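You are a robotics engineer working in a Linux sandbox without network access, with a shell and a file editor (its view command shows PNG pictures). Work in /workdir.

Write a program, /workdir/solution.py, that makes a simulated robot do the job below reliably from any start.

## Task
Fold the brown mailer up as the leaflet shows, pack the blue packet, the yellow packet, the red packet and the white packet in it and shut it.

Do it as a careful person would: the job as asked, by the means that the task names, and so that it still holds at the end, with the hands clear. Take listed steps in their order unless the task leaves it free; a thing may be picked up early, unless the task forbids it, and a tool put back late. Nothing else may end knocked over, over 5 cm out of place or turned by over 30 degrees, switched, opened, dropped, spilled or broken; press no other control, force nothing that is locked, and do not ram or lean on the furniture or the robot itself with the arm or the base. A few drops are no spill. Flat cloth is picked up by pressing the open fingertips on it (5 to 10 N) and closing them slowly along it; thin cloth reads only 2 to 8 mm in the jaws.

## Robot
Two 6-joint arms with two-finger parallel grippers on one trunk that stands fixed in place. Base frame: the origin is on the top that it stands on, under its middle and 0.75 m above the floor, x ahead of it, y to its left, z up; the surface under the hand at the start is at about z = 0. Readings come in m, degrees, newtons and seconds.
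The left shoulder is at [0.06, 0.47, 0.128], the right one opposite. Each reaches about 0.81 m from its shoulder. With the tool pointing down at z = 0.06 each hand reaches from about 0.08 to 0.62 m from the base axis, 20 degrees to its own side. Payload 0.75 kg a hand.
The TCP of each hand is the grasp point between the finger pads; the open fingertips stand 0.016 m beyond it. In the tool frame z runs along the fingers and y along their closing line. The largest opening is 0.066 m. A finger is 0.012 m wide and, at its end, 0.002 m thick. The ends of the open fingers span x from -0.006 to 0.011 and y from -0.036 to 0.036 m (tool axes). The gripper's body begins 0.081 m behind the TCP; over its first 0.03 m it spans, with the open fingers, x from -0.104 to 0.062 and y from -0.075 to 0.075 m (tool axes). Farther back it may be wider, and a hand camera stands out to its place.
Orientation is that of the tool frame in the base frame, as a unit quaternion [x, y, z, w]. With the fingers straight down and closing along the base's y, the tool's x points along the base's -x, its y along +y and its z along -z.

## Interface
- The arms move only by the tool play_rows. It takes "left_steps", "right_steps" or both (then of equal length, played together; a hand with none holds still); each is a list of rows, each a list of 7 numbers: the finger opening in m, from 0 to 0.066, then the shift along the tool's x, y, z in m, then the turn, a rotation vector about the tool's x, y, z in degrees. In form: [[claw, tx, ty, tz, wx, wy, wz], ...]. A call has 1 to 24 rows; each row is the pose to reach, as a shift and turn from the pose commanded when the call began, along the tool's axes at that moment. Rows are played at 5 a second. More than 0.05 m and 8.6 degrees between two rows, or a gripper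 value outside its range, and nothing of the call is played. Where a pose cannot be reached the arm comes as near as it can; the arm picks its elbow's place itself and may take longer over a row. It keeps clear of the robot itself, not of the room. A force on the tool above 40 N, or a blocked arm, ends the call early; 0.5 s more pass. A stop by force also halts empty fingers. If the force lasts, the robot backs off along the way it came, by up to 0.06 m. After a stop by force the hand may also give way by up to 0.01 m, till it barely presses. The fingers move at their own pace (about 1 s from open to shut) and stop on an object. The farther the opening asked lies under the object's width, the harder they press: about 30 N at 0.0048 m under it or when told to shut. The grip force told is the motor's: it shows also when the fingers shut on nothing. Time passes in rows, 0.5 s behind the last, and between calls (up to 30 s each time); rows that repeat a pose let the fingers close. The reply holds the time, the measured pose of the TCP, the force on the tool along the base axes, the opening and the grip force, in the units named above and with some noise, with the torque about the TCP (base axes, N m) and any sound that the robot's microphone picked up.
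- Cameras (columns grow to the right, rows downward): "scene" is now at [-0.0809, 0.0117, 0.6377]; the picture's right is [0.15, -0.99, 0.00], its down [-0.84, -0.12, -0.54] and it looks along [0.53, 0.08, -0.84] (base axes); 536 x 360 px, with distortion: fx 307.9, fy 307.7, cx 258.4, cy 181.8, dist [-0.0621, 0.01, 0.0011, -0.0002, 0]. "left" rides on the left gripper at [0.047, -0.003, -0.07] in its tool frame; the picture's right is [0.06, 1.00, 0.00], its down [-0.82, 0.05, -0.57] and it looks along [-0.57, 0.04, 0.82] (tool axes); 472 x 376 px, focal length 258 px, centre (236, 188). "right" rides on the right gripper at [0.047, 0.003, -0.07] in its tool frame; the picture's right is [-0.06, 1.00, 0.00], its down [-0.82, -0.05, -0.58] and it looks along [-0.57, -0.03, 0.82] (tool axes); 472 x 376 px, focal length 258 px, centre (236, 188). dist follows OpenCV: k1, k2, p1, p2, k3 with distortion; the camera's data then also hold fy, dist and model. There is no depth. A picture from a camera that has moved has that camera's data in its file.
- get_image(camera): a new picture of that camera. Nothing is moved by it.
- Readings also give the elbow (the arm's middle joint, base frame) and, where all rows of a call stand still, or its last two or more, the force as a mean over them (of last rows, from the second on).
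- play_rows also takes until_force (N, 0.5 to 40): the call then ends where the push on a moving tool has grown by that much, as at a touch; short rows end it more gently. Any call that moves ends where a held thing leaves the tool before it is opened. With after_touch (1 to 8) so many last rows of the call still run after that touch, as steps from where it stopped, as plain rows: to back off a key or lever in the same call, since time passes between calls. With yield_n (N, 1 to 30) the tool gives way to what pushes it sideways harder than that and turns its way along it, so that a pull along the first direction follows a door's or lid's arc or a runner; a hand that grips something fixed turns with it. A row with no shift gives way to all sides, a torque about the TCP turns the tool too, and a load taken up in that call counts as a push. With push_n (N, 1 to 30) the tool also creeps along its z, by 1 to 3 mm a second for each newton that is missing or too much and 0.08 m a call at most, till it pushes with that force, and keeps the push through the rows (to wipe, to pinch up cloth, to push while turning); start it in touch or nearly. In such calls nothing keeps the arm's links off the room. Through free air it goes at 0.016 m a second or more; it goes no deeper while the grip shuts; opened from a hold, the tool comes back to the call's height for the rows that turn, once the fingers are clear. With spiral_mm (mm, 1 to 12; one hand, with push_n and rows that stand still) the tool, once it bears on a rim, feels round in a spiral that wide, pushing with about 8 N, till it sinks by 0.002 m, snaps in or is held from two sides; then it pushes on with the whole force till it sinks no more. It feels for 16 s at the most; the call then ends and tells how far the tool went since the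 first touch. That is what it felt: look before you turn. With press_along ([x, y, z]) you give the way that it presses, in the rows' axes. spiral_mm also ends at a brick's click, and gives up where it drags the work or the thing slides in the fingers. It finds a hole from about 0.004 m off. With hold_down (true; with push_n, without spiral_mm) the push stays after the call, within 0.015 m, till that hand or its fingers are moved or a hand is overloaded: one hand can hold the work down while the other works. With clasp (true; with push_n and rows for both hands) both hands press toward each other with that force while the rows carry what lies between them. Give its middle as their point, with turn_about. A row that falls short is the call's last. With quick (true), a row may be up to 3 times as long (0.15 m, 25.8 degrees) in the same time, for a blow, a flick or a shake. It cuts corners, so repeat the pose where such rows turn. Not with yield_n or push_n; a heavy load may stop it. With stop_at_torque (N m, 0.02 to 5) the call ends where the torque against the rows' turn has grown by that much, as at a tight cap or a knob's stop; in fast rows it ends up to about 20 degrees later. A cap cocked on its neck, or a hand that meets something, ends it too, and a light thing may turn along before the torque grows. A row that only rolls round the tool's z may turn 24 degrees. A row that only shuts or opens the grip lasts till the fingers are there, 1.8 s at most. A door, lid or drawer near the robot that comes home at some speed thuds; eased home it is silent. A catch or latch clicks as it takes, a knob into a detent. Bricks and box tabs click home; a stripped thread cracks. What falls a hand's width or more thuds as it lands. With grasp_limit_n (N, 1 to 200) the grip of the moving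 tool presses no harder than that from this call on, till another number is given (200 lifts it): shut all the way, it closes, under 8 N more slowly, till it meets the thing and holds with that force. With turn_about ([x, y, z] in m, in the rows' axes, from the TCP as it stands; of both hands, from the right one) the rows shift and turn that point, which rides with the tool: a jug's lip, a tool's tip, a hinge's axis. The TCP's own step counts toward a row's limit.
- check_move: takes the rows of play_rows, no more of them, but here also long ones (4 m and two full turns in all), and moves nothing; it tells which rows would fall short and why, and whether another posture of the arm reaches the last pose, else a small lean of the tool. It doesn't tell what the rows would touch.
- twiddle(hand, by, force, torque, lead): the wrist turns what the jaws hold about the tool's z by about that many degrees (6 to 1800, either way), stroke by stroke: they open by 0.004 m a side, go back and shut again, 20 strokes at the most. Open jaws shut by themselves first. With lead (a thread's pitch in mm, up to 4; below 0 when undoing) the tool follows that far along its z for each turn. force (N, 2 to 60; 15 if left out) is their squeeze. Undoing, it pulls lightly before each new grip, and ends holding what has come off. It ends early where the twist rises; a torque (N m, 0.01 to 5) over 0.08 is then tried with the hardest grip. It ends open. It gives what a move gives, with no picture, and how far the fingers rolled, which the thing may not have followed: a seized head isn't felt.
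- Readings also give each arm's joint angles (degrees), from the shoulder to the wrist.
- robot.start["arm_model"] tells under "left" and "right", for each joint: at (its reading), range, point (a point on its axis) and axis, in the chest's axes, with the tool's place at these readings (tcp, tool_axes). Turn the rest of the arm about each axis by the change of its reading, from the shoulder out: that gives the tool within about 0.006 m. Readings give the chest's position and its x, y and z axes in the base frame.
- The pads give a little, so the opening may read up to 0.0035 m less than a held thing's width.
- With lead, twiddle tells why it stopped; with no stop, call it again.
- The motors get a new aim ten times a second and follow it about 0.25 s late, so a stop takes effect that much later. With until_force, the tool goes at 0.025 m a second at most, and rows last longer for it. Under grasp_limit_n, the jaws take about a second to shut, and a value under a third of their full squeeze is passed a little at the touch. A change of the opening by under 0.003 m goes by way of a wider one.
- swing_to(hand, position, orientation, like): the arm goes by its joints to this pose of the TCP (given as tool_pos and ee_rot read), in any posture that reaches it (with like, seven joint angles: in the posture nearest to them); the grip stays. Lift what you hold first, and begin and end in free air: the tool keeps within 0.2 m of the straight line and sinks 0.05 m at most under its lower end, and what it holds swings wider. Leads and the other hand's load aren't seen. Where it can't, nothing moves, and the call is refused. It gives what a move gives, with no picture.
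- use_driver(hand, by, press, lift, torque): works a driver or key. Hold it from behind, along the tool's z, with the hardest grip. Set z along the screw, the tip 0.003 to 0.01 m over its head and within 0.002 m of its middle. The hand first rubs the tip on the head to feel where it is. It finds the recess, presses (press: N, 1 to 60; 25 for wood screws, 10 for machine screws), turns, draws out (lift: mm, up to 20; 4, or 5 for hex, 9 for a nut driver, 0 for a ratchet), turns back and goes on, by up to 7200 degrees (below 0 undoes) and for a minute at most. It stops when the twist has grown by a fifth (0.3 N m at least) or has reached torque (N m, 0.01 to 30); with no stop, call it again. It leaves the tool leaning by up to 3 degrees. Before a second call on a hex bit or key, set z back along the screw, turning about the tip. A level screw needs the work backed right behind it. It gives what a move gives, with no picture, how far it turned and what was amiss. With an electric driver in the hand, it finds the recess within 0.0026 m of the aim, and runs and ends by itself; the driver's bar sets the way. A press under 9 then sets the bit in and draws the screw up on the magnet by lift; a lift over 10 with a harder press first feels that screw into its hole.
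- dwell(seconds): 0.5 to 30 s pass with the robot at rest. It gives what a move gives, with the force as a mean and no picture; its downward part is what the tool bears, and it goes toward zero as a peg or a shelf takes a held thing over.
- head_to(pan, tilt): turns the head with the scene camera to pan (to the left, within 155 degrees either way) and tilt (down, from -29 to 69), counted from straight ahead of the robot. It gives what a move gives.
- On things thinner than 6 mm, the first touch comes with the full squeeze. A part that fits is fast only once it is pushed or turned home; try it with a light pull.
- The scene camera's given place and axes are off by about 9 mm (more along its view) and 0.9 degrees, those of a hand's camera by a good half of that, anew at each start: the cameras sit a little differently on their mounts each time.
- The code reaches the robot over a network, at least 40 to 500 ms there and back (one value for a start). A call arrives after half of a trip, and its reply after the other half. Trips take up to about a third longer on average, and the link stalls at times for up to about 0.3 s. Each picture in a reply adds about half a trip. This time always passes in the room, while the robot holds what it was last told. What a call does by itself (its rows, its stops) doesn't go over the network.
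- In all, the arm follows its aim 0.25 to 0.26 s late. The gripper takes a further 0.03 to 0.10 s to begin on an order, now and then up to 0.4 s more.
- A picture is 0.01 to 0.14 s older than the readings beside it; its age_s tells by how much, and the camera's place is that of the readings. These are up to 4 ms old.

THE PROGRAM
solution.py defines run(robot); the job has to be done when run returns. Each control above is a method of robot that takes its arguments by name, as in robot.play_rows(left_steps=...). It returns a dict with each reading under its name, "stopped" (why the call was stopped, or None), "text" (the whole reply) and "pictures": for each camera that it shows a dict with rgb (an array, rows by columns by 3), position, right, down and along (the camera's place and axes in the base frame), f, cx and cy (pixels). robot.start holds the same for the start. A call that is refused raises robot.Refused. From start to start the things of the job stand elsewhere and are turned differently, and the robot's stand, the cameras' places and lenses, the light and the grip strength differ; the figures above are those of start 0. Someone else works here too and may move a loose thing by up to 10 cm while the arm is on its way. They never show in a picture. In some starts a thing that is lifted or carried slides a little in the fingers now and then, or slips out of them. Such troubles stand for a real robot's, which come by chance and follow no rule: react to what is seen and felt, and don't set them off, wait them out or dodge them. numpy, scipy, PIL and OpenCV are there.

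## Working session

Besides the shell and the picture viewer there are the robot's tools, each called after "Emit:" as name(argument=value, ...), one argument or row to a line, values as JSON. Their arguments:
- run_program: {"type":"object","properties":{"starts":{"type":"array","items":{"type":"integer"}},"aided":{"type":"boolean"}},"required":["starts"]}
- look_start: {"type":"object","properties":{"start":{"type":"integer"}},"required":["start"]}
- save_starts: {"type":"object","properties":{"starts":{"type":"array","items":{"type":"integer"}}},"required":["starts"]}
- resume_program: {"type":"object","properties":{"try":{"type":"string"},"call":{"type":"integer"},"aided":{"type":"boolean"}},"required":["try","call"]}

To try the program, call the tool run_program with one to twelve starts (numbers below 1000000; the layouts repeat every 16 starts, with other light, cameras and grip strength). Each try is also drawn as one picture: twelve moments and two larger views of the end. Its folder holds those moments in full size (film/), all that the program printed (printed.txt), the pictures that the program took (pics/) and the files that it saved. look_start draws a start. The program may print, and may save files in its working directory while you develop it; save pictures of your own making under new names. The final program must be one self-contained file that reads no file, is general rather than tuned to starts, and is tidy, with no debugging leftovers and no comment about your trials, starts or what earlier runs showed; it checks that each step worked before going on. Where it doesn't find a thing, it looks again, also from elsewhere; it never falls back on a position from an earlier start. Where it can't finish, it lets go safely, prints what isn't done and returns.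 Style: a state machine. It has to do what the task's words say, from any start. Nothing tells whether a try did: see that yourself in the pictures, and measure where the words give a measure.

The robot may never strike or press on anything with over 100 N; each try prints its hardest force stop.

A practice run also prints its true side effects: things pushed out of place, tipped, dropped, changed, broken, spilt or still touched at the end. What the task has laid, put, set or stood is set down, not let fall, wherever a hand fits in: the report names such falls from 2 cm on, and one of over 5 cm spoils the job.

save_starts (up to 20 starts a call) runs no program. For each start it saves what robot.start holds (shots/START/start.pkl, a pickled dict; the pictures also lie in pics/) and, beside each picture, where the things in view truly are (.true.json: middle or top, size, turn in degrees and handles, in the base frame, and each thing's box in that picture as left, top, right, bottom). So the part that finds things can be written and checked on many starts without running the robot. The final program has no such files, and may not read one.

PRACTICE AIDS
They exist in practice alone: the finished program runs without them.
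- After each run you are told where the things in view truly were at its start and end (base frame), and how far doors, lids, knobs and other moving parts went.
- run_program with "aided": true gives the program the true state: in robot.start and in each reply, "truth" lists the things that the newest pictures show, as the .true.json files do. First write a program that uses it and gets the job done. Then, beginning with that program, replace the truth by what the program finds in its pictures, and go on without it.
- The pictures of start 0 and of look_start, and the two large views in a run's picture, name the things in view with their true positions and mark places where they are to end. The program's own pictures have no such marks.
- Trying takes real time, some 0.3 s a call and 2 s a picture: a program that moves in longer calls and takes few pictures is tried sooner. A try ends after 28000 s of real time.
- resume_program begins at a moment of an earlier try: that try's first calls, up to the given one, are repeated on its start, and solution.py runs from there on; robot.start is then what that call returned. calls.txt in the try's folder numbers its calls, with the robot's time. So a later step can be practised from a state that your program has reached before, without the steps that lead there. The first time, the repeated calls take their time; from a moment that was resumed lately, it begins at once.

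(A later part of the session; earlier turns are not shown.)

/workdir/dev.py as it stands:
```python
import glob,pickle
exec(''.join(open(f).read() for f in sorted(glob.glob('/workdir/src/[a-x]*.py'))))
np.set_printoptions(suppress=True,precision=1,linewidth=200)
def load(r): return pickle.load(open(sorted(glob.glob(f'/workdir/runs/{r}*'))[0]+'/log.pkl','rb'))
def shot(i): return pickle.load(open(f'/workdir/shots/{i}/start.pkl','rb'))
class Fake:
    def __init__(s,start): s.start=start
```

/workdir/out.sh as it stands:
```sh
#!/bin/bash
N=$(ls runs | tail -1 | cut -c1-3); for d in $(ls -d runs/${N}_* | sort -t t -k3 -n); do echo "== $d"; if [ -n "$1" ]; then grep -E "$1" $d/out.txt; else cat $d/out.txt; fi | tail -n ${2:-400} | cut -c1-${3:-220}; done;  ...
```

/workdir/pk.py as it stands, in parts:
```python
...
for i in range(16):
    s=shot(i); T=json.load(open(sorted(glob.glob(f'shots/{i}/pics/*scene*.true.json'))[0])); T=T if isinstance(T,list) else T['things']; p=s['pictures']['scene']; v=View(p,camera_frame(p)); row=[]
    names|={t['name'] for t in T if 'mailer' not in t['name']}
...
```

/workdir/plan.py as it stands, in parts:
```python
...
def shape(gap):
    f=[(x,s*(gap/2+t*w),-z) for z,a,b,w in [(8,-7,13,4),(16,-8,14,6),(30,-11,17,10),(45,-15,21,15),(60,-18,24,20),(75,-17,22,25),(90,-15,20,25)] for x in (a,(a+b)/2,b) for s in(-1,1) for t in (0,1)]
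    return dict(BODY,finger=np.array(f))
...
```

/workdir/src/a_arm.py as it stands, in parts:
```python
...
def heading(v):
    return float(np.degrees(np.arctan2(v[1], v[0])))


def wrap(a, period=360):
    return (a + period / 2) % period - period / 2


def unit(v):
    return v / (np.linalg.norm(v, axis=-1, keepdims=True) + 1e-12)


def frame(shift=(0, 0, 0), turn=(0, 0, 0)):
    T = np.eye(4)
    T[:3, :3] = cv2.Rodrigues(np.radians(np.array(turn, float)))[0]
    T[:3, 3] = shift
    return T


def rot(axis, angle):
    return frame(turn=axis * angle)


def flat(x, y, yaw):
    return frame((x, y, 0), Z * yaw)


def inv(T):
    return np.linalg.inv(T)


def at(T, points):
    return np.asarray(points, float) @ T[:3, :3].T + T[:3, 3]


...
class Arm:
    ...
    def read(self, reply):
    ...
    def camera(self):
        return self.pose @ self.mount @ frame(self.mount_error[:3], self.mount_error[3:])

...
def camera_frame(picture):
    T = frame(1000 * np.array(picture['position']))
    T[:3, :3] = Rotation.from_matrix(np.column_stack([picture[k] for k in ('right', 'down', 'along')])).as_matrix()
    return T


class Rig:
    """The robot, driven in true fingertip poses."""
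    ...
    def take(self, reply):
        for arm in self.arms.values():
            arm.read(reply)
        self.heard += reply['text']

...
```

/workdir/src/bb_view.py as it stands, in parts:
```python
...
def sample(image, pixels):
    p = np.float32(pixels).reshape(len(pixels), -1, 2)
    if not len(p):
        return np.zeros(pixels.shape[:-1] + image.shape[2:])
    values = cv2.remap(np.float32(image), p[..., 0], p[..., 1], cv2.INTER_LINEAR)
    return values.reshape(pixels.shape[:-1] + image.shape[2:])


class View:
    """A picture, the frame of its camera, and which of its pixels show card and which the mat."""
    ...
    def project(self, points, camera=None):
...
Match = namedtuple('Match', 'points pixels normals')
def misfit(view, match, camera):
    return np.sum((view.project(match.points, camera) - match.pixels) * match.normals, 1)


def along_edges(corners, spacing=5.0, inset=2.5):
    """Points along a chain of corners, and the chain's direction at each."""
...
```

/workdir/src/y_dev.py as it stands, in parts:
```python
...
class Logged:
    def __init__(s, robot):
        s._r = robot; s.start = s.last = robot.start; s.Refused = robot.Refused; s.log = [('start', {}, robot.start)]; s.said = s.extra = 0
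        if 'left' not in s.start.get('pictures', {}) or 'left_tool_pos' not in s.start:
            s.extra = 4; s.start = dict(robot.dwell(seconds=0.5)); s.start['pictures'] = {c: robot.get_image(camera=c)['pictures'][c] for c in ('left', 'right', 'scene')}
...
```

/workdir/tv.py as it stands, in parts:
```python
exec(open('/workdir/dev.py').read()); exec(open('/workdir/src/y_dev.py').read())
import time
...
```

Emit:
run_program(
  starts=[4,8,12,13],
  aided=true,
)

```text
start 4: the program ran to its end; ended at 87 s after 56 calls; force stops 1, the hardest at 61 N; side effects: none; picture: runs/069_start4/film.png
truly, at the start (base frame, m): brown mailer middle [0.233, 0.37, 0.002], turned -91.0 degrees; blue packet middle [0.597, 0.291, 0.008], turned -121.0 degrees; brown mailer inside top [0.237, 0.37, 0.003], turned -91.0 degrees; yellow packet middle [0.302, 0.02, 0.008], turned -47.0 degrees; red packet middle [0.363, 0.104, 0.008], turned 11.0 degrees; white packet middle [0.157, 0.046, 0.008], turned -5.0 degrees; leaflet middle [0.494, -0.51, 0.133], turned -90.0 degrees; large grey hook middle [0.301, -0.326, 0.005], turned -10.0 degrees; brown mailer back wall middle [0.331, 0.368, 0.002], turned to -0.0 degrees (shut 90.0, open 0.0); brown mailer lid middle [0.428, 0.366, 0.002], turned to 0.0 degrees (shut 90.0, open 0.0); brown mailer left lid wing middle [0.432, 0.486, 0.002], turned to 0.0 degrees (shut 90.0, open 0.0); brown mailer left back ear middle [0.333, 0.503, 0.002], turned to 0.0 degrees (shut 90.0, open 0.0); white hanger frame middle [0.157, -0.51, 0.01], turned -90.0 degrees; brown mailer tuck flap middle [0.52, 0.363, 0.002], turned to -0.0 degrees (shut 90.0, open 0.0); brown mailer left outer wall middle [0.237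, 0.51, 0.002], turned to 0.0 degrees (shut 90.0, open 0.0); white neck cover middle [0.275, -0.21, 0.007], turned -78.0 degrees
truly, at the end (base frame, m): brown mailer middle [0.233, 0.37, 0.002], turned -91.0 degrees; blue packet middle [0.597, 0.291, 0.008], turned -121.0 degrees; brown mailer inside top [0.237, 0.37, 0.003], turned -91.0 degrees; yellow packet middle [0.302, 0.02, 0.008], turned -47.0 degrees; red packet middle [0.363, 0.104, 0.008], turned 11.0 degrees; white packet middle [0.157, 0.046, 0.008], turned -5.0 degrees; brown mailer tuck flap middle [0.52, 0.363, 0.002], turned to -0.0 degrees (shut 90.0, open 0.0); white neck cover middle [0.275, -0.21, 0.007], turned -78.0 degrees; wide steel spring middle [0.2, -0.185, 0.01], turned -70.0 degrees; large grey hook middle [0.301, -0.326, 0.005], turned -10.0 degrees; black grip pad middle [0.195, -0.255, 0.004], turned -105.0 degrees; brown mailer lid middle [0.428, 0.366, 0.002], turned to 0.0 degrees (shut 90.0, open 0.0); brown mailer left lid wing middle [0.432, 0.486, 0.002], turned to 0.0 degrees (shut 90.0, open 0.0); brown mailer right lid wing middle [0.426, 0.245, 0.002], turned to 0.0 degrees (shut 90.0, open 0.0); blue hanger jaw middle [0.074, -0.243, 0.012], turned -96.0 degrees; teal dryer arm middle [0.475, 0.598, 0.008], turned -173.0 degrees
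truly, parts that move: brown mailer back wall turns from 90 (shut) to 0 (open) degrees: -0 at the start, -0 to -0 on the way, -0 at the end; brown mailer lid turns from 90 (shut) to 0 (open) degrees: 0 at the start, 0 to 0 on the way, 0 at the end; brown mailer left lid wing turns from 90 (shut) to 0 (open) degrees: 0 at the start, 0 to 0 on the way, 0 at the end; brown mailer left back ear turns from 90 (shut) to 0 (open) degrees: 0 at the start, 0 to 0 on the way, 0 at the end; brown mailer tuck flap turns from 90 (shut) to 0 (open) degrees: -0 at the start, -0 to -0 on the way, -0 at the end; brown mailer left outer wall turns from 90 (shut) to 0 (open) degrees: 0 at the start, 0 to 0 on the way, 0 at the end; brown mailer left wall top turns from 90 (shut) to 0 (open) degrees: 0 at the start, 0 to 0 on the way, 0 at the end; brown mailer left inner wall turns from 90 (shut) to 0 (open) degrees: 0 at the start, 0 to 0 on the way, 0 at the end

start 8: the program ran to its end; ended at 86 s after 56 calls; force stops 1, the hardest at 49 N; side effects: none; picture: runs/069_start8/film.png
truly, at the start (base frame, m): brown mailer middle [0.185, 0.199, 0.002], turned 97.0 degrees; blue packet middle [0.505, 0.399, 0.008], turned -85.0 degrees; brown mailer inside top [0.181, 0.198, 0.003], turned 97.0 degrees; yellow packet middle [0.167, -0.12, 0.008], turned 136.0 degrees; red packet middle [0.362, 0.032, 0.008], turned 59.0 degrees; white packet middle [0.31, -0.111, 0.008], turned 47.0 degrees; leaflet middle [0.494, -0.56, 0.133], turned -90.0 degrees; large grey hook middle [0.301, -0.376, 0.005], turned -10.0 degrees; white neck cover middle [0.275, -0.26, 0.007], turned -78.0 degrees; brown mailer front wall middle [0.282, 0.211, 0.002], turned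 to 0.0 degrees (shut 90.0, open 0.0); brown mailer right front ear middle [0.264, 0.345, 0.002], turned to -0.0 degrees (shut 90.0, open 0.0); black grip pad middle [0.195, -0.305, 0.004], turned -105.0 degrees; white hanger frame middle [0.157, -0.56, 0.01], turned -90.0 degrees; small grey hook middle [0.28, -0.708, 0.006], turned 10.0 degrees; brown mailer right outer wall middle [0.168, 0.338, 0.002], turned to 0.0 degrees (shut 90.0, open 0.0); brown mailer right wall top middle [0.163, 0.372, 0.002], turned to 0.0 degrees (shut 90.0, open 0.0)
truly, at the end (base frame, m): brown mailer middle [0.185, 0.199, 0.002], turned 97.0 degrees; blue packet middle [0.505, 0.399, 0.008], turned -85.0 degrees; brown mailer inside top [0.181, 0.198, 0.003], turned 97.0 degrees; yellow packet middle [0.167, -0.12, 0.008], turned 136.0 degrees; red packet middle [0.362, 0.032, 0.008], turned 59.0 degrees; white packet middle [0.31, -0.111, 0.008], turned 47.0 degrees; white neck cover middle [0.275, -0.26, 0.007], turned -78.0 degrees; wide steel spring middle [0.2, -0.235, 0.01], turned -70.0 degrees; black grip pad middle [0.195, -0.305, 0.004], turned -105.0 degrees; large grey hook middle [0.301, -0.376, 0.005], turned -10.0 degrees; teal dryer arm middle [0.475, 0.548, 0.008], turned -173.0 degrees; white hanger lever middle [0.094, -0.216, 0.004], turned -85.0 degrees; blue hanger jaw middle [0.074, -0.293, 0.012], turned -96.0 degrees; leaflet middle [0.518, -0.096, 0.133], turned -88.0 degrees; brown mailer left inner wall middle [0.211, -0.009, 0.002], turned to 0.0 degrees (shut 90.0, open 0.0); grey end stop middle [0.02, -0.39, 0.007], turned -100.0 degrees
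truly, parts that move: brown mailer front wall turns from 90 (shut) to 0 (open) degrees: 0 at the start, 0 to 0 on the way, 0 at the end; brown mailer right front ear turns from 90 (shut) to 0 (open) degrees: -0 at the start, -0 to -0 on the way, -0 at the end; brown mailer right outer wall turns from 90 (shut) to 0 (open) degrees: 0 at the start, 0 to 0 on the way, 0 at the end; brown mailer right wall top turns from 90 (shut) to 0 (open) degrees: 0 at the start, 0 to 0 on the way, 0 at the end; brown mailer right inner wall turns from 90 (shut) to 0 (open) degrees: 0 at the start, 0 to 0 on the way, 0 at the end; brown mailer right back ear turns from 90 (shut) to 0 (open) degrees: 0 at the start, 0 to 0 on the way, 0 at the end; brown mailer left front ear turns from 90 (shut) to 0 (open) degrees: -0 at the start, -0 to -0 on the way, -0 at the end; brown mailer left outer wall turns from 90 (shut) to 0 (open) degrees: 0 at the start, 0 to 0 on the way, 0 at the end

start 12: the program ran to its end; ended at 87 s after 56 calls; force stops 1, the hardest at 49 N; side effects: none; picture: runs/069_start12/film.png
truly, at the start (base frame, m): brown mailer middle [0.095, 0.289, 0.002], turned -89.0 degrees; blue packet middle [0.264, -0.009, 0.008], turned 107.0 degrees; brown mailer inside top [0.099, 0.289, 0.003], turned -89.0 degrees; yellow packet middle [0.076, -0.089, 0.008], turned 78.0 degrees; red packet middle [0.592, 0.239, 0.008], turned 103.0 degrees; white packet middle [0.323, 0.087, 0.008], turned 14.0 degrees; brown mailer left lid wing middle [0.288, 0.415, 0.002], turned to 0.0 degrees (shut 90.0, open 0.0); brown mailer tuck flap middle [0.382, 0.297, 0.002], turned to -0.0 degrees (shut 90.0, open 0.0); brown mailer right lid wing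 middle [0.294, 0.174, 0.002], turned to 0.0 degrees (shut 90.0, open 0.0); brown mailer right back ear middle [0.195, 0.157, 0.002], turned to 0.0 degrees (shut 90.0, open 0.0); brown mailer lid middle [0.29, 0.294, 0.002], turned to -0.0 degrees (shut 90.0, open 0.0); leaflet middle [0.533, -0.094, 0.133], turned -87.0 degrees; brown mailer right inner wall middle [0.1, 0.08, 0.002], turned to 0.0 degrees (shut 90.0, open 0.0); teal dryer arm middle [0.475, 0.548, 0.008], turned -173.0 degrees; brown mailer right wall top middle [0.1, 0.115, 0.002], turned to 0.0 degrees (shut 90.0, open 0.0); brown mailer left back ear middle [0.188, 0.427, 0.002], turned to 0.0 degrees (shut 90.0, open 0.0)
truly, at the end (base frame, m): brown mailer middle [0.095, 0.289, 0.002], turned -89.0 degrees; blue packet middle [0.264, -0.009, 0.008], turned 107.0 degrees; brown mailer inside top [0.099, 0.289, 0.003], turned -89.0 degrees; yellow packet middle [0.076, -0.089, 0.008], turned 78.0 degrees; red packet middle [0.592, 0.239, 0.008], turned 103.0 degrees; white packet middle [0.323, 0.087, 0.008], turned 14.0 degrees; white neck cover middle [0.275, -0.26, 0.007], turned -78.0 degrees; wide steel spring middle [0.2, -0.235, 0.01], turned -70.0 degrees; black grip pad middle [0.195, -0.305, 0.004], turned -105.0 degrees; large grey hook middle [0.301, -0.376, 0.005], turned -10.0 degrees; teal dryer arm middle [0.475, 0.548, 0.008], turned -173.0 degrees; white hanger lever middle [0.094, -0.216, 0.004], turned -85.0 degrees; blue hanger jaw middle [0.074, -0.293, 0.012], turned -96.0 degrees; brown mailer tuck flap middle [0.382, 0.297, 0.002], turned to -0.0 degrees (shut 90.0, open 0.0); leaflet middle [0.533, -0.094, 0.133], turned -87.0 degrees; brown mailer left lid wing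 middle [0.288, 0.415, 0.002], turned to 0.0 degrees (shut 90.0, open 0.0)
truly, parts that move: brown mailer left lid wing turns from 90 (shut) to 0 (open) degrees: 0 at the start, 0 to 0 on the way, 0 at the end; brown mailer tuck flap turns from 90 (shut) to 0 (open) degrees: -0 at the start, -0 to -0 on the way, -0 at the end; brown mailer right lid wing turns from 90 (shut) to 0 (open) degrees: 0 at the start, 0 to 0 on the way, 0 at the end; brown mailer right back ear turns from 90 (shut) to 0 (open) degrees: 0 at the start, 0 to 0 on the way, 0 at the end; brown mailer lid turns from 90 (shut) to 0 (open) degrees: -0 at the start, -0 to -0 on the way, -0 at the end; brown mailer right inner wall turns from 90 (shut) to 0 (open) degrees: 0 at the start, 0 to 0 on the way, 0 at the end; brown mailer right wall top turns from 90 (shut) to 0 (open) degrees: 0 at the start, 0 to 0 on the way, 0 at the end; brown mailer left back ear turns from 90 (shut) to 0 (open) degrees: 0 at the start, 0 to 0 on the way, 0 at the end

start 13: the program ran to its end; ended at 96 s after 56 calls; force stops 1, the hardest at 40 N; side effects: none; picture: runs/069_start13/film.png
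truly, at the start (base frame, m): brown mailer middle [0.215, 0.248, 0.002], turned -67.0 degrees; blue packet middle [0.568, 0.38, 0.008], turned -21.0 degrees; brown mailer inside top [0.218, 0.25, 0.003], turned -67.0 degrees; yellow packet middle [0.104, -0.054, 0.008], turned -47.0 degrees; red packet middle [0.304, -0.067, 0.008], turned 98.0 degrees; white packet middle [0.545, 0.187, 0.008], turned 44.0 degrees; leaflet middle [0.494, -0.56, 0.133], turned -90.0 degrees; brown mailer left lid wing middle [0.347, 0.437, 0.002], turned to 0.0 degrees (shut 90.0, open 0.0); large grey hook middle [0.301, -0.376, 0.005], turned -10.0 degrees; brown mailer lid middle [0.393, 0.325, 0.002], turned to 0.0 degrees (shut 90.0, open 0.0); brown mailer tuck flap middle [0.478, 0.362, 0.002], turned to -0.0 degrees (shut 90.0, open 0.0); brown mailer left back ear middle [0.25, 0.41, 0.002], turned to 0.0 degrees (shut 90.0, open 0.0); teal dryer arm middle [0.475, 0.548, 0.008], turned -173.0 degrees; brown mailer back wall middle [0.305, 0.287, 0.002], turned to -0.0 degrees (shut 90.0, open 0.0); white neck cover middle [0.275, -0.26, 0.007], turned -78.0 degrees; brown mailer right lid wing middle [0.443, 0.215, 0.002], turned to 0.0 degrees (shut 90.0, open 0.0)
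truly, at the end (base frame, m): brown mailer middle [0.215, 0.248, 0.002], turned -67.0 degrees; blue packet middle [0.568, 0.38, 0.008], turned -21.0 degrees; brown mailer inside top [0.218, 0.25, 0.003], turned -67.0 degrees; yellow packet middle [0.104, -0.054, 0.008], turned -47.0 degrees; red packet middle [0.304, -0.067, 0.008], turned 98.0 degrees; white packet middle [0.545, 0.187, 0.008], turned 44.0 degrees; brown mailer tuck flap middle [0.478, 0.362, 0.002], turned to -0.0 degrees (shut 90.0, open 0.0); white neck cover middle [0.275, -0.26, 0.007], turned -78.0 degrees; wide steel spring middle [0.2, -0.235, 0.01], turned -70.0 degrees; black grip pad middle [0.195, -0.305, 0.004], turned -105.0 degrees; large grey hook middle [0.301, -0.376, 0.005], turned -10.0 degrees; teal dryer arm middle [0.475, 0.548, 0.008], turned -173.0 degrees; white hanger lever middle [0.094, -0.216, 0.004], turned -85.0 degrees; brown mailer lid middle [0.393, 0.325, 0.002], turned to 0.0 degrees (shut 90.0, open 0.0); blue hanger jaw middle [0.074, -0.293, 0.012], turned -96.0 degrees; brown mailer right lid wing middle [0.443, 0.215, 0.002], turned to 0.0 degrees (shut 90.0, open 0.0)
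truly, parts that move: brown mailer left lid wing turns from 90 (shut) to 0 (open) degrees: 0 at the start, 0 to 0 on the way, 0 at the end; brown mailer lid turns from 90 (shut) to 0 (open) degrees: 0 at the start, 0 to 0 on the way, 0 at the end; brown mailer tuck flap turns from 90 (shut) to 0 (open) degrees: -0 at the start, -0 to -0 on the way, -0 at the end; brown mailer left back ear turns from 90 (shut) to 0 (open) degrees: 0 at the start, 0 to 0 on the way, 0 at the end; brown mailer back wall turns from 90 (shut) to 0 (open) degrees: -0 at the start, -0 to -0 on the way, -0 at the end; brown mailer right lid wing turns from 90 (shut) to 0 (open) degrees: 0 at the start, 0 to 0 on the way, 0 at the end; brown mailer left outer wall turns from 90 (shut) to 0 (open) degrees: 0 at the start, 0 to 0 on the way, 0 at the end; brown mailer left wall top turns from 90 (shut) to 0 (open) degrees: 0 at the start, 0 to 0 on the way, 0 at the end
```

```bash
cd /workdir && ./out.sh
```

```text
== runs/069_start4
True
0.30128156217087626 5 5 [array([231.4, 373.2, -91.6])] [233. 370. -91.] cpu 7.900561417
[ 0.8 -0.3  0.3 -0.9  0.7  2.7] [ 0.3  0.5 -0.6] [-0.9  1.4  3.7 -0.3  0.1  0.2]
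[-0.2  0.4 -0.4  0.1  1.1  1.2] [-0.  -0.8  0.6] [ 3.1 -3.8 -7.7  0.2  0.2  0.4]
[-4.2  2.9  7.3 -0.6 -0.5 -0.7]
STATE surveyed call 36
STOP 54 stopped in row 2 (left hand): the force on the tool passed its limit at 61 N (the readings are from after the stop); the commanded pose is now the measured one
EXC Trouble('stopped in row 2 (left hand): the force on the tool passed its limit at 61 N (the readings are from after the stop); the commanded pose is now the measured one') [('main', 1236), ('move', 263), ('play', 286)
== runs/069_start8
True
0.31219114280678506 6 5 [array([182.8, 203.3,  97.1])] [185. 199.  97.] cpu 6.798772547
[-1.1  0.4  0.   3.9  0.7  0.1] [-0.  -0.2  0.6] [ 2.2 -1.  12.   0.1 -0.  -0.2]
[ 0.4  0.5 -0.8 -0.   0.2 -4.5] [0.  0.2 0.1] [-4.9 -5.3 -2.5 -0.7 -0.4  0.2]
[ 0.2 -0.  -1.2 -0.2  0.2 -0.3]
STATE surveyed call 36
STOP 54 stopped in row 2 (left hand): the force on the tool passed its limit at 49 N (the readings are from after the stop); the commanded pose is now the measured one
EXC Trouble('stopped in row 2 (left hand): the force on the tool passed its limit at 49 N (the readings are from after the stop); the commanded pose is now the measured one') [('main', 1236), ('move', 263), ('play', 286)
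== runs/069_start12
True
0.2994412470007767 5 4 [array([ 88.2, 288.4, -88.3])] [ 95. 289. -89.] cpu 7.759748805
[-0.2  0.4 -0.2  0.5  1.8 -0.5] [ 0.  -1.   0.3] [ -1.8  -1.1 -11.8   0.1   0.2  -0.1]
[ 1.4  0.1 -0.1 -3.6  0.5  0.8] [ 0.   0.9 -0.7] [-5.7 -2.8  5.9 -0.3  0.4 -0.1]
[-1.  -0.4 -6.5  0.3 -0.3  0.4]
STATE surveyed call 36
STOP 54 stopped in row 2 (left hand): the force on the tool passed its limit at 49 N (the readings are from after the stop); the commanded pose is now the measured one
EXC Trouble('stopped in row 2 (left hand): the force on the tool passed its limit at 49 N (the readings are from after the stop); the commanded pose is now the measured one') [('main', 1236), ('move', 263), ('play', 286)
== runs/069_start13
True
0.31950670015813015 6 5 [array([216.3, 249.1, -66.5])] [215. 248. -67.] cpu 8.085219521
[ 0.5 -0.2  0.1 -1.3 -0.7  5.2] [ 0.1  1.7 -0.2] [-2.   1.7  9.3 -0.2  0.2  0.4]
[-0.3  0.3 -0.5  0.6 -0.1 -4.5] [-0.1 -1.7  1. ] [ 0.1  1.6 -1.6  0.1  0.2  0.5]
[  0.4  -1.3 -24.6   0.5   0.1  -0.6]
STATE surveyed call 36
STOP 54 stopped in row 2 (left hand): the force on the tool passed its limit at 40 N (the readings are from after the stop); the commanded pose is now the measured one
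EXC Trouble('stopped in row 2 (left hand): the force on the tool passed its limit at 40 N (the readings are from after the stop); the commanded pose is now the measured one') [('main', 1236), ('move', 263), ('play', 286)
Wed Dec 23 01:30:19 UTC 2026
```

```bash
cd /workdir && python3 -c "
exec(open('dev.py').read())
ims=[]
for s in (4,8,12,13):
    L=load('069_start%d'%s); rig=Rig(Fake(L[0][2])); d,rig.head_error,m=pickle.load(open('runs/069_start%d/surveyed.st'%s,'rb'))
    for h,a in rig.arms.items(): a.__dict__.update(d[h])
    for k in (53,54): rig.left.read(L[k][2]); print(s,k,rig.left.tip,rig.left.force,end=' ')
    p=L[36][2]['pictures']['scene']; v=View(p,camera_frame(p)@frame(rig.head_error[:3],rig.head_error[3:])); xs=np.arange(560,740,1.); m=sample(v.mat,v.project(np.c_[xs,0*xs+320,0*xs])); print('mat edge',xs[np.where(m>.5)[0][-1]])
    ims.append(np.hstack([cv2.resize(np.uint8(list(r['pictures'].values())[0]['rgb']),(354,282),interpolation=cv2.INTER_AREA) for n,k,r in L[37:] if n=='get_image']))
cv2.imwrite('v/m.png',np.vstack(ims)[...,::-1])
"
```

```text
4 53 [647.1 400.2 119.4] [-12.6   2.7   1.2] 4 54 [648.8 392.8 120.1] [ 1.8 -1.3  2.3] mat edge 584.0
8 53 [645.8 398.9 119.6] [-17.    1.7   3.8] 8 54 [645.8 397.7 120.3] [-1.   0.1  1.6] mat edge 635.0
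12 53 [644.3 399.6 120.1] [-23.6   2.4   4. ] 12 54 [644.3 397.8 119.7] [-1.1  0.1 -2. ] mat edge 628.0
13 53 [645.3 400.9 119.3] [-10.9   1.7   0.8] 13 54 [652.7 399.4 119. ] [-3.   0.3 -0.9] mat edge 639.0
```

View /workdir/v/m.png

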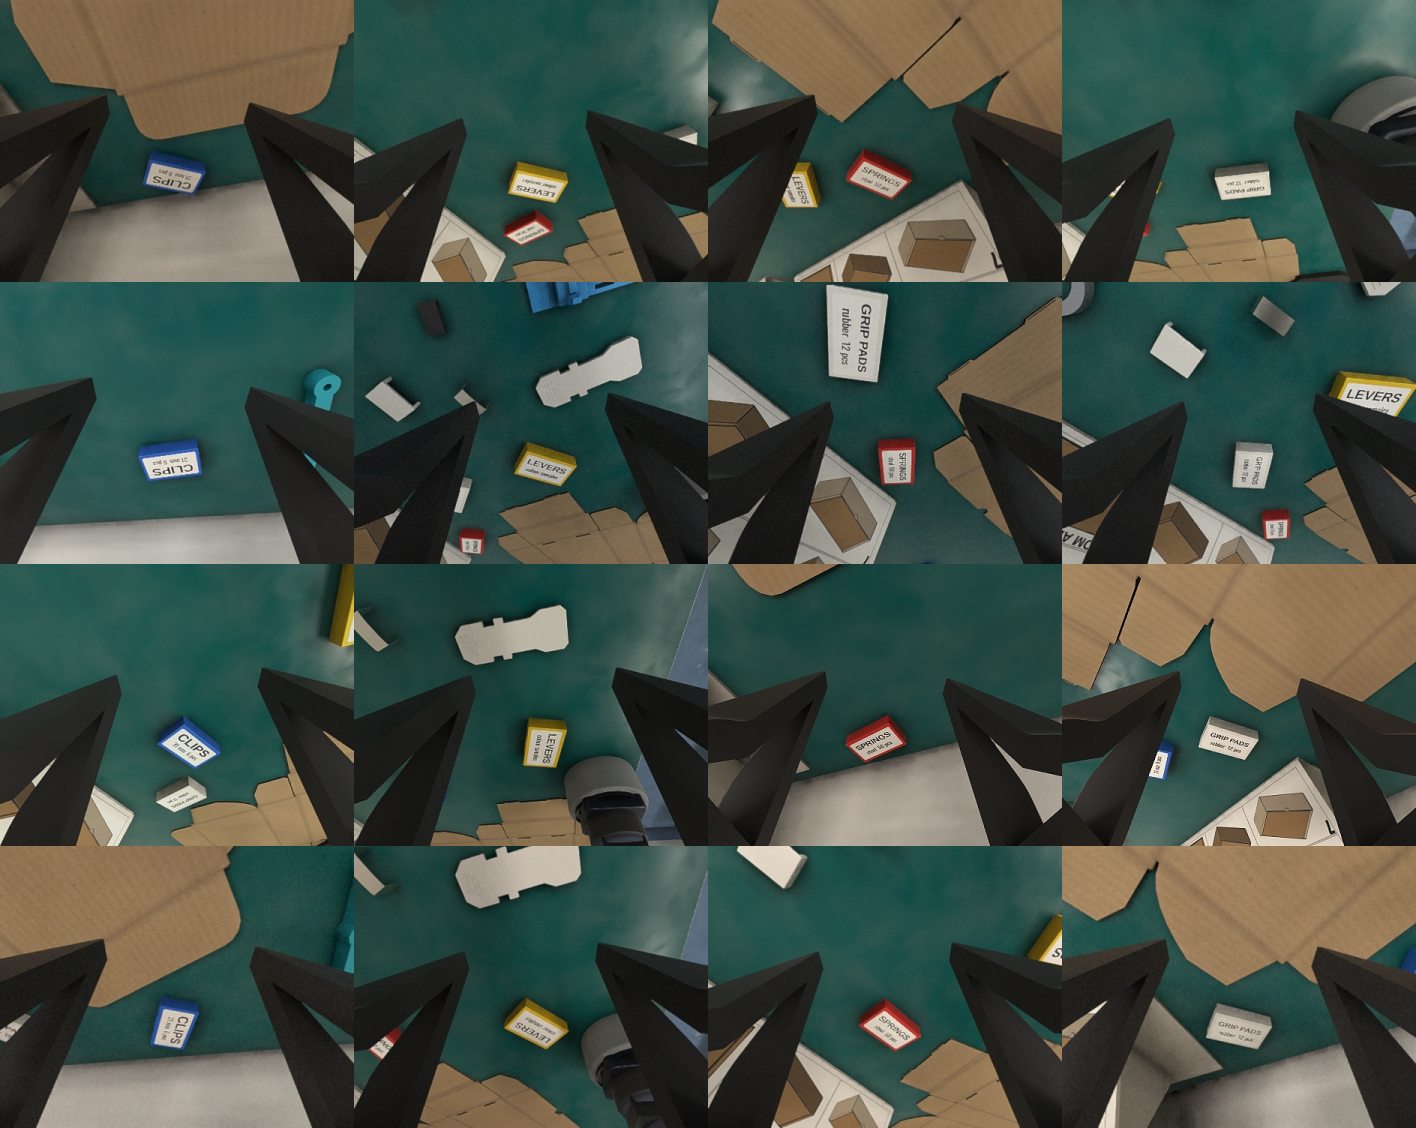

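```bash
cd /workdir
cat > src/bd_table.py <<'E'


# ---------------------------------------------------------------- the table

COLOURS = ('blue', 'yellow', 'red', 'white')
PACKET, LABEL = np.array([65, 42, 16.]), np.array([57, 35, 16.])
CELL = 3.0
GROUND = np.stack(np.meshgrid(np.arange(-30, 720, CELL), np.arange(-390, 720, CELL), [0.], indexing='ij'), -1)[:, :, 0]


def plan_of(view, image, height=0):
    """The image as it would look from straight above if all in it lay at that height."""
    points = GROUND + Z * height
    ahead = unit(points - view.camera[:3, 3]) @ view.camera[:3, 2] > 0.6
    return sample(image, view.project(points)) * ahead


def cell_of(point):
    return tuple(np.clip(np.int32(np.round((point[:2] - GROUND[0, 0, :2]) / CELL)), 0, np.array(GROUND.shape[:2]) - 1))


def rectangle(size):
    return np.array([(1, -1, 2), (1, 1, 2), (-1, 1, 2), (-1, -1, 2), (1, -1, 2)]) * size / 2


def grown(mask, distance):
    return cv2.distanceTransform(np.uint8(~mask), cv2.DIST_L2, 5) * CELL <= distance


def packet_colour(view, place):
    """The colour of the rim round the label."""
    r, g, b = sample(view.rgb, view.project(at(place, along_edges(rectangle((PACKET + LABEL) / 2 + (1, 1, 0)), 2)[0]))).T + 8
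    tints = {'blue': (b - np.maximum(r, g)) / b, 'red': (r - 1.3 * g) / r, 'yellow': (np.minimum(r, g) - 1.4 * b) / g}
    strengths = {'white': 0.14, **{colour: np.percentile(tint, 75) for colour, tint in tints.items()}}
    return max(strengths, key=strengths.get)


def fit_packet(view, place, colour):
    """Fits the edges of the label, or of all of the white packet. Returns the place and the share of edges found."""
    points, tangents = along_edges(rectangle(PACKET if colour == 'white' else LABEL), 3)
    outward = np.cross(tangents, Z)
    if colour == 'white':
        points[np.sum((at(inv(place), view.camera[:3, 3]) - points) * outward, 1) > 0, 2] = 0
    light = cv2.morphologyEx(cv2.GaussianBlur(view.rgb.min(2), (0, 0), 0.6), cv2.MORPH_CLOSE, np.ones((3, 3))) ** .5
    scale = view.picture['f'] / np.linalg.norm(view.camera[:3, 3] - place[:3, 3])
    for reach in np.array([8, 4, 2]) * scale + .5:
        pixels, normals = view.normals(at(place, points), tangents @ place[:3, :3].T, outward @ place[:3, :3].T)
        n = normals[:, None]
        line = pixels[:, None] + np.linspace(-reach, reach, 41)[:, None] * n
        drop = sample(light, line - .7 * n) - sample(light, line + .7 * n)
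        found = drop.max(1) > 0.8
        if found.mean() < 0.5:
            return place, 0
        match = Match(points[found], line[np.arange(len(line)), drop.argmax(1)][found], normals[found])
        fit = least_squares(lambda a: np.r_[misfit(view, match, inv(place @ flat(*a)) @ view.camera), a / 30],
                            np.zeros(3), loss='cauchy', f_scale=reach / 4)
        place = place @ flat(*fit.x)
    return place, np.sum(np.abs(fit.fun[:-3]) < 1.2 * scale + .3) / len(points)


def find_packets(view):
    """The places of the packets in view, by colour."""
    rgb = cv2.GaussianBlur(view.rgb, (0, 0), 0.7)
    white = np.float32((rgb.min(2) > 75) & (rgb.min(2) > 0.66 * rgb.max(2)))
    plan = cv2.morphologyEx(plan_of(view, white, PACKET[2]), cv2.MORPH_CLOSE, np.ones((5, 5)))
    around, yaws, scores = GROUND[:41, :41] - GROUND[20, 20], np.arange(0, 180, 10), []
    for yaw in yaws:
        beyond = (np.abs(at(rot(Z, -yaw), around)) - LABEL / 2)[..., :2].max(2)
        label, ring = beyond < -1, (beyond > 4) & (beyond < 16)
        scores.append(cv2.filter2D(plan, -1, np.float32(label / label.sum() - ring / ring.sum())))
    scores, found = np.array(scores), []
    while scores.max() > 0.4 and len(found) < 16:
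        k, i, j = np.unravel_index(scores.argmax(), scores.shape)
        place = flat(*GROUND[i, j, :2], yaws[k])
        colour = packet_colour(view, fit_packet(view, place, None)[0])
        place, share = max((fit_packet(view, place @ rot(Z, turn), colour) for turn in (0, -20, 20, 90)), key=lambda fit: fit[1])
        found.append((share, colour, place))
        scores[:, np.linalg.norm(GROUND - GROUND[i, j], axis=2) < 38] = 0
    DEBUG[:] = found
    return {colour: place for share, colour, place in sorted(found, key=lambda entry: entry[0]) if share > 0.68}
DEBUG = []

LEAFLET = np.array([420, 193, 265.])


class Room:
    """What the hands must keep off: the wall behind the table, the leaflet's stand and the robot's own pole."""

    def __init__(self, view):
        mat = plan_of(view, view.mat)
        self.wall = np.percentile(np.max(GROUND[..., 0] * (mat > .5), 0), 85) + 8
        tone = cv2.GaussianBlur(view.pale - view.mat, (0, 0), 1.5)
        points, tangents = along_edges(np.array([(-.5, -.25, .5), (-.5, -.5, 0), (.2, -.5, 0)]) * LEAFLET, 12)
        outward = np.cross(tangents, unit(np.array([0, -LEAFLET[2], LEAFLET[1] / 2])))
        spots, best = GROUND[::2, ::2].reshape(-1, 1, 3), -np.inf
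        for yaw in range(-110, -69, 2):
            within, without = (sample(tone, view.project(at(rot(Z, yaw), points + band * outward) + spots)) for band in (-7, 7))
            scores = np.minimum(within, -without).mean(1)
            if scores.max() > best:
                best, self.leaflet = scores.max(), frame(spots[scores.argmax(), 0], Z * yaw)

    def clearance(self, points):
        u, v, z = np.abs(at(inv(self.leaflet), points)).T
        leaflet = np.maximum(u - LEAFLET[0] / 2, v - LEAFLET[1] / 2 * (1 - z / LEAFLET[2]))
        return min(leaflet.min(), self.wall - points[:, 0].max(), np.hypot(*points[:, :2].T).min() - 42)
E
cat > tp.py <<'E'
exec(open('/workdir/dev.py').read()); import json,time,sys
def report(tag,v,T,only=None):
    t=time.time(); F=find_packets(v); o=[]
    for c in COLOURS:
        tt=[x for x in T if x['name']==c+' packet']
        if only and c!=only and c not in F: continue
        if c not in F: o.append(c[0]+(' MISSING' if tt else ' -')); continue
        sh=max(s for s,k,p in DEBUG if k==c)
        if not tt: o.append(c[0]+' FALSE? %.2f'%sh); continue
        o.append('%s %d,%d,%d/%.2f'%(c[0],*np.round(F[c][:2,3]-1000*np.array(tt[0]['centre'][:2])),round(wrap(heading(F[c][:3,0])-tt[0]['yaw'],180)),sh))
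    other=max([s for s,k,p in DEBUG if not(k in F and p is F[k])]+[0])
    return tag+' '+' | '.join(o)+' x%.2f'%other
for i in sorted(map(int,__import__('os').listdir('shots'))):
    s=shot(i); T=json.load(open(sorted(glob.glob(f'shots/{i}/pics/*scene*.true.json'))[0])); T=T if isinstance(T,list) else T['things']; p=s['pictures']['scene']; v=View(p,camera_frame(p))
    print(report(str(i),v,T),end=' ')
    if len(sys.argv)>1: R=Room(v); print(round(R.wall),R.leaflet[:2,3],round(heading(R.leaflet[:3,0])),end='')
    print()
for s in (4,8,12,13):
    L=load('069_start%d'%s); rig=Rig(Fake(L[0][2])); d,rig.head_error,m=pickle.load(open('runs/069_start%d/surveyed.st'%s,'rb'))
    for h,a in rig.arms.items(): a.__dict__.update(d[h])
    T=L[0][2]['truth']; o=[]; k=0
    for n,kw,r in L[36:]:
        if 'left_tool_pos' in r: rig.take(r)
        if n=='get_image':
            c=kw['camera']; p=r['pictures'][c]
            if c=='scene': print(report('s%d'%s,View(p,camera_frame(p)@frame(rig.head_error[:3],rig.head_error[3:])),T))
            else: o.append(report('',View(p,rig.arms[c].camera),T,COLOURS[k])); k+=1
    print('  ',' ;'.join(o))
E
time python3 tp.py room
```

```text
0 b -7,-5,0/1.00 | y 6,-1,1/0.83 | r -7,-11,1/1.00 | w 11,1,1/1.00 x0.57 638 [ 498. -120.] -88
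1 b MISSING | y MISSING | r MISSING | w 13,2,-1/1.00 x0.53 683 [546. -66.] -98
2 b 0,-1,1/0.87 | y MISSING | r -5,-5,-2/0.92 | w 4,-2,1/1.00 x0.63 644 [ 552. -108.] -90
3 b MISSING | y MISSING | r MISSING | w MISSING x0.63 641 [522. -66.] -92
4 b MISSING | y MISSING | r 16,-5,-2/0.82 | w MISSING x0.67 668 [552. -54.] -92
5 b 3,-3,-3/1.00 | y MISSING | r -1,-6,0/0.82 | w MISSING x0.60 650 [ 540. -102.] -92
6 b -11,-8,4/0.77 | y MISSING | r -10,-9,0/0.78 | w -2,-11,0/0.99 x0.69 632 [492. -48.] -86
7 b -13,8,1/0.85 | y MISSING | r -15,5,-1/0.83 | w -3,10,1/0.93 x0.53 629 [ 534. -102.] -88
8 b MISSING | y MISSING | r MISSING | w 1,9,0/1.00 x0.60 653 [516. -90.] -90
9 b -7,-6,1/0.82 | y MISSING | r -3,-7,-1/0.82 | w -3,-6,0/1.00 x0.67 641 [ 534. -114.] -86
10 b -18,5,2/0.90 | y MISSING | r -10,15,0/0.98 | w -16,9,1/1.00 x0.53 623 [708. 486.] -90
11 b MISSING | y MISSING | r 35,23,-2/0.75 | w 30,18,6/0.83 x0.53 683 [552. -90.] -92
12 b -5,-6,1/0.82 | y -3,-8,3/0.70 | r -13,-5,0/0.88 | w -7,-5,1/1.00 x0.59 629 [528. -96.] -86
13 b -15,-10,-1/0.97 | y MISSING | r -8,9,-1/1.00 | w -15,-1,0/0.99 x0.63 629 [510. -84.] -90
14 b -15,4,-1/0.85 | y 1,7,0/0.72 | r -5,7,1/0.90 | w -13,8,1/0.84 x0.57 629 [522. -54.] -84
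15 b MISSING | y MISSING | r -1,-7,-1/0.75 | w MISSING x0.62 650 [528. -60.] -90
16 b MISSING | y MISSING | r MISSING | w 3,-5,0/0.73 x0.60 671 [ 498. -126.] -90
32 b -17,-13,-1/0.98 | y -11,-7,-4/0.70 | r -14,-15,-1/0.95 | w -10,-2,-1/0.96 x0.53 632 [ 480. -126.] -90
48 b 2,20,2/0.72 | y MISSING | r 5,24,0/0.82 | w 163,112,-55/0.97 x0.96 650 [492. -96.] -88
64 b -12,1,1/0.92 | y -2,4,-3/0.73 | r -12,-4,1/0.93 | w 3,6,1/1.00 x0.53 632 [ 492. -114.] -88
80 b MISSING | y MISSING | r MISSING | w 468,321,53/0.77 x0.62 677 [ 516. -114.] -90
96 b 3,2,-1/0.82 | y MISSING | r 3,2,1/0.82 | w 5,2,0/1.00 x0.55 653 [ 504. -108.] -86
112 b MISSING | y MISSING | r MISSING | w -10,-14,1/0.69 x0.60 626 [ 486. -120.] -88
s4 b -6,-2,3/0.72 | y MISSING | r -4,0,-1/0.82 | w -3,2,-1/1.00 x0.59
    b -4,3,-1/0.82 x0.00 ; y -2,1,-1/0.85 | r -2,1,-1/0.83 x0.47 ; r -3,2,-1/0.87 x0.63 ; w -4,4,0/1.00 x0.43
s8 b MISSING | y MISSING | r -5,3,-1/0.78 | w -4,6,0/1.00 x0.51
    b -5,4,0/0.97 x0.39 ; y 1,6,0/0.82 | r 2,6,0/0.95 x0.56 ; r -1,3,0/1.00 | w -2,4,0/1.00 x0.57 ; r 4,5,-1/0.95 | w 3,5,0/1.00 x0.64
s12 b -7,2,0/0.82 | y MISSING | r -8,-1,-1/0.82 | w -6,-1,1/1.00 x0.65
    b -3,-1,0/0.82 x0.60 ; y -3,-1,0/0.87 x0.33 ; r -7,1,0/1.00 x0.00 ; w MISSING x0.57
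s13 b MISSING | y MISSING | r 1,3,-2/0.83 | w 2,2,-1/0.99 x0.62
    b 1,1,0/0.82 x0.00 ; y 2,1,-1/0.85 x0.00 ; r 3,0,-1/0.82 x0.56 ; w 3,2,0/1.00 x0.41
real	2m24.910s
user	2m13.116s
sys	0m14.883s
```

```bash
cd /workdir && cat > tp2.py <<'E'
exec(open('/workdir/dev.py').read()); import json
def crop(v,P):
    g=np.stack(np.meshgrid(np.arange(-50,50,.5),np.arange(40,-40,-.5),[16.]),-1)[:,:,0]; im=np.uint8(sample(v.rgb,v.project(at(P,g))))
    for S in (PACKET,LABEL):
        for x,y,_ in rectangle(S): cv2.circle(im,(int(100+2*x),int(80-2*y)),1,(255,0,255),-1)
    return im
rows=[]
for s in (8,12):
    L=load('069_start%d'%s); rig=Rig(Fake(L[0][2])); d,rig.head_error,m=pickle.load(open('runs/069_start%d/surveyed.st'%s,'rb'))
    for h,a in rig.arms.items(): a.__dict__.update(d[h])
    k=0; A=[];B=[]
    for n,kw,r in L[36:]:
        if 'left_tool_pos' in r: rig.take(r)
        if n=='get_image':
            c=kw['camera']; p=r['pictures'][c]
            if c=='scene': S=View(p,camera_frame(p)@frame(rig.head_error[:3],rig.head_error[3:]))
            else:
                v=View(p,rig.arms[c].camera); F=find_packets(v); P=F.get(COLOURS[k],flat(317,86,14)); k+=1; A.append(crop(v,P)); B.append(crop(S,P))
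    rows+=[np.hstack(A),np.hstack(B)]
cv2.imwrite('v/m.png',np.vstack(rows)[...,::-1])
E
python3 tp2.py
```

```text
(no output)
```

View /workdir/v/m.png

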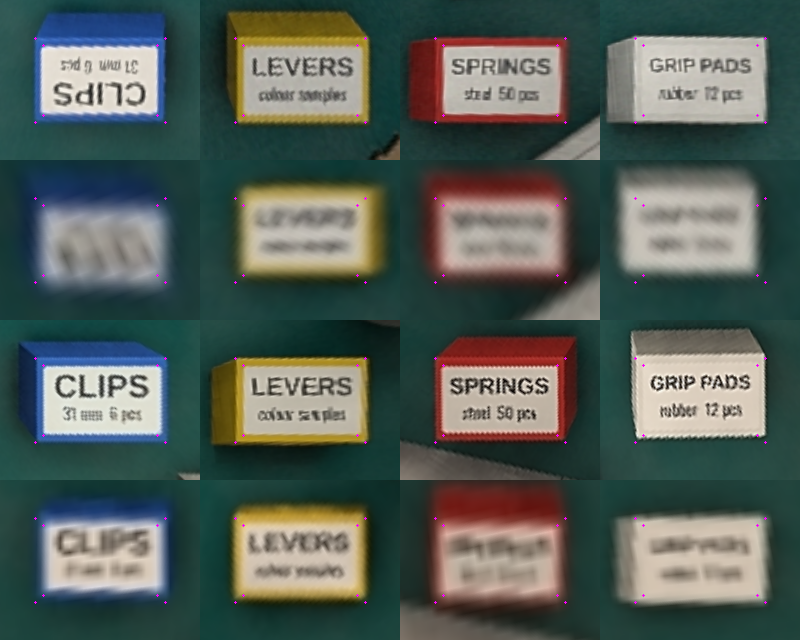

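```bash
cd /workdir && python3 - <<'E'
s=open('src/bd_table.py').read()
a=s.index('def packet_colour'); b=s.index('def find_packets')
s=s[:a]+'''def packet_colour(view, place):
    """The colour of the rim and the sides, judged against the white of the label."""
    def colours(*sizes):
        return sample(view.rgb, view.project(at(place, np.vstack([along_edges(rectangle(size), 2)[0] for size in sizes])))) + 8

    r, g, b = (colours(PACKET - (2, 2, 0), PACKET - (0, 0, 7)) / np.percentile(colours(LABEL - (14, 14, 0)), 75, axis=0)).T
    tints = {'blue': b - np.maximum(r, g), 'red': r - 1.2 * g, 'yellow': np.minimum(r, g) - 1.1 * b}
    strengths = {'white': 0.05, **{colour: np.percentile(tint, 75) for colour, tint in tints.items()}}
    return max(strengths, key=strengths.get)


def fit_packet(view, place, colour):
    """Fits the edges of the label, or of all of the white packet. Returns the place and how well it fits, up to 1."""
    points, tangents = along_edges(rectangle(PACKET if colour == 'white' else LABEL), 3, 4)
    outward = np.cross(tangents, Z)
    if colour == 'white':
        points[np.sum((at(inv(place), view.camera[:3, 3]) - points) * outward, 1) > 0, 2] = 0
    light = np.log(cv2.morphologyEx(cv2.GaussianBlur(view.rgb.min(2), (0, 0), 0.6), cv2.MORPH_CLOSE, np.ones((3, 3))) + 30)
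    scale = view.picture['f'] / np.linalg.norm(view.camera[:3, 3] - place[:3, 3])
    for reach in np.array([8, 4, 3]) * scale + 1:
        pixels, normals = view.normals(at(place, points), tangents @ place[:3, :3].T, outward @ place[:3, :3].T)
        n = normals[:, None]
        line = pixels[:, None] + np.linspace(-reach, reach, 41)[:, None] * n
        drop = sample(light, line - .7 * n) - sample(light, line + .7 * n)
        found = drop.max(1) > 0.13
        if found.mean() < 0.5:
            return place, 0
        match = Match(points[found], line[np.arange(len(line)), drop.argmax(1)][found], normals[found])
        fit = least_squares(lambda a: np.r_[misfit(view, match, inv(place @ flat(*a[:3])) @ view.camera) + a[3], a / (30, 30, 30, 2)],
                            np.zeros(4), loss='cauchy', f_scale=reach / 4)
        place = place @ flat(*fit.x[:3])
    oversize = max(abs(fit.x[3] - 0.5) - 0.6 - scale, 0) / scale
    return place, np.sum(np.abs(fit.fun[:-4]) < 1.2 * scale + .3) / len(points) - oversize / 5


'''+s[b:]
s=s.replace("np.array([57, 35, 16.])","np.array([59, 36, 16.])").replace("spots, best = GROUND[::2, ::2].reshape(-1, 1, 3), -np.inf","spots, best = np.array(list(itertools.product(range(400, 650, 5), range(-250, 100, 5), [0])))[:, None], -np.inf")
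open('src/bd_table.py','w').write(s)
E
time python3 tp.py
```

```text
0 b -6,-4,0/1.00 | y 5,1,1/0.95 | r -7,-10,0/1.00 | w 12,2,1/1.00 x0.53 
1 b 29,6,0/1.00 | y 18,1,-1/1.00 | r 35,9,0/1.00 | w 13,2,-1/1.00 x0.49 
2 b 2,-1,0/1.00 | y 3,-2,0/1.00 | r -4,-5,-1/1.00 | w 4,-2,1/1.00 x0.50 
3 b -2,-1,1/1.00 | y 1,0,1/1.00 | r -4,-2,0/1.00 | w 3,-1,0/1.00 x0.51 
4 b 19,-6,0/1.00 | y 11,-6,-1/1.00 | r 14,-6,-2/1.00 | w 8,-3,-1/1.00 x0.47 
5 b 3,-3,-2/0.98 | y 0,0,-1/0.98 | r 1,-6,-1/1.00 | w -2,-2,-1/1.00 x0.49 
6 b -9,-7,2/1.00 | y -3,-9,0/1.00 | r -9,-7,1/1.00 | w -2,-11,0/1.00 x0.65 
7 b -12,8,2/1.00 | y -8,13,0/1.00 | r -14,5,0/1.00 | w -3,10,1/0.99 x0.54 
8 b 7,12,-2/1.00 | y 0,9,0/1.00 | r 2,9,0/1.00 | w 1,9,0/1.00 x0.56 
9 b -4,-6,1/1.00 | y -2,-7,2/0.98 | r -4,-6,0/1.00 | w -3,-6,0/1.00 x0.47 
10 b -18,5,0/1.00 | y -2,11,1/1.00 | r -10,14,0/1.00 | w -16,9,1/1.00 x0.52 
11 b 34,25,-1/1.00 | y 27,16,1/1.00 | r 36,25,0/0.98 | w 27,17,-2/0.99 x0.43 
12 b -5,-4,1/1.00 | y -2,-7,1/0.81 | r -13,-5,0/1.00 | w -7,-5,1/1.00 x0.59 
13 b -15,-10,-1/1.00 | y 1,9,-1/1.00 | r -8,9,-1/1.00 | w -15,-2,1/1.00 x0.66 
14 b -15,5,0/1.00 | y -1,5,1/1.00 | r -5,8,1/1.00 | w -13,9,1/0.94 x0.56 
15 b 2,-5,0/1.00 | y 72,123,0/0.91 | r 1,-7,0/1.00 | w MISSING x0.81 
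16 b 17,-8,-1/1.00 | y 7,-7,-1/1.00 | r 20,-3,-1/1.00 | w 4,-5,0/1.00 x0.44 
32 b -16,-12,-1/1.00 | y -11,-4,0/1.00 | r -13,-15,-1/1.00 | w -9,-2,0/0.99 x0.54 
48 b 0,19,-1/1.00 | y 0,18,-1/1.00 | r 2,21,0/0.97 | w 0,17,0/1.00 x0.65 
64 b -11,1,0/1.00 | y -2,5,0/1.00 | r -11,-3,1/1.00 | w 3,6,1/1.00 x0.38 
80 b 30,4,-1/1.00 | y 22,1,0/1.00 | r 29,8,0/1.00 | w 18,-1,0/1.00 x0.41 
96 b 6,3,-1/1.00 | y 6,2,0/0.98 | r 4,4,0/1.00 | w 5,2,0/1.00 x0.48 
112 b -14,-4,0/1.00 | y -10,-8,1/1.00 | r -17,-4,1/1.00 | w -10,-12,1/1.00 x0.51 
s4 b -6,0,1/0.98 | y -2,1,0/1.00 | r -2,1,0/1.00 | w -3,2,0/1.00 x0.62
    b -4,4,-1/1.00 x0.00 ; y -2,1,0/0.95 | r -1,1,-1/1.00 x0.49 ; r -2,3,-1/1.00 x0.68 ; w -4,4,0/1.00 x0.44
s8 b -2,5,-1/1.00 | y -4,4,0/1.00 | r -4,4,0/1.00 | w -4,5,1/1.00 x0.74
    b -5,3,0/1.00 x0.40 ; y 1,7,0/0.94 | r 2,6,-1/0.97 x0.51 ; r -1,3,0/1.00 | w -2,4,0/0.96 x0.59 ; r 4,6,-1/1.00 | w 3,6,0/1.00 x0.61
s12 b -6,0,1/1.00 | y -5,-2,1/0.81 | r -8,0,-1/1.00 | w -6,0,1/1.00 x0.51
    b -3,0,0/1.00 x0.60 ; y -5,1,0/0.81 x0.00 ; r -8,1,0/1.00 x0.00 ; w -6,1,1/1.00 x0.54
s13 b 2,1,1/1.00 | y 2,0,0/1.00 | r 1,1,-1/1.00 | w 3,2,-1/1.00 x0.76
    b 2,1,0/1.00 x0.00 ; y 2,1,-1/0.84 x0.15 ; r 3,1,-1/1.00 x0.59 ; w 3,2,0/1.00 x0.47
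real	1m39.829s
user	1m39.692s
sys	0m0.268s
```

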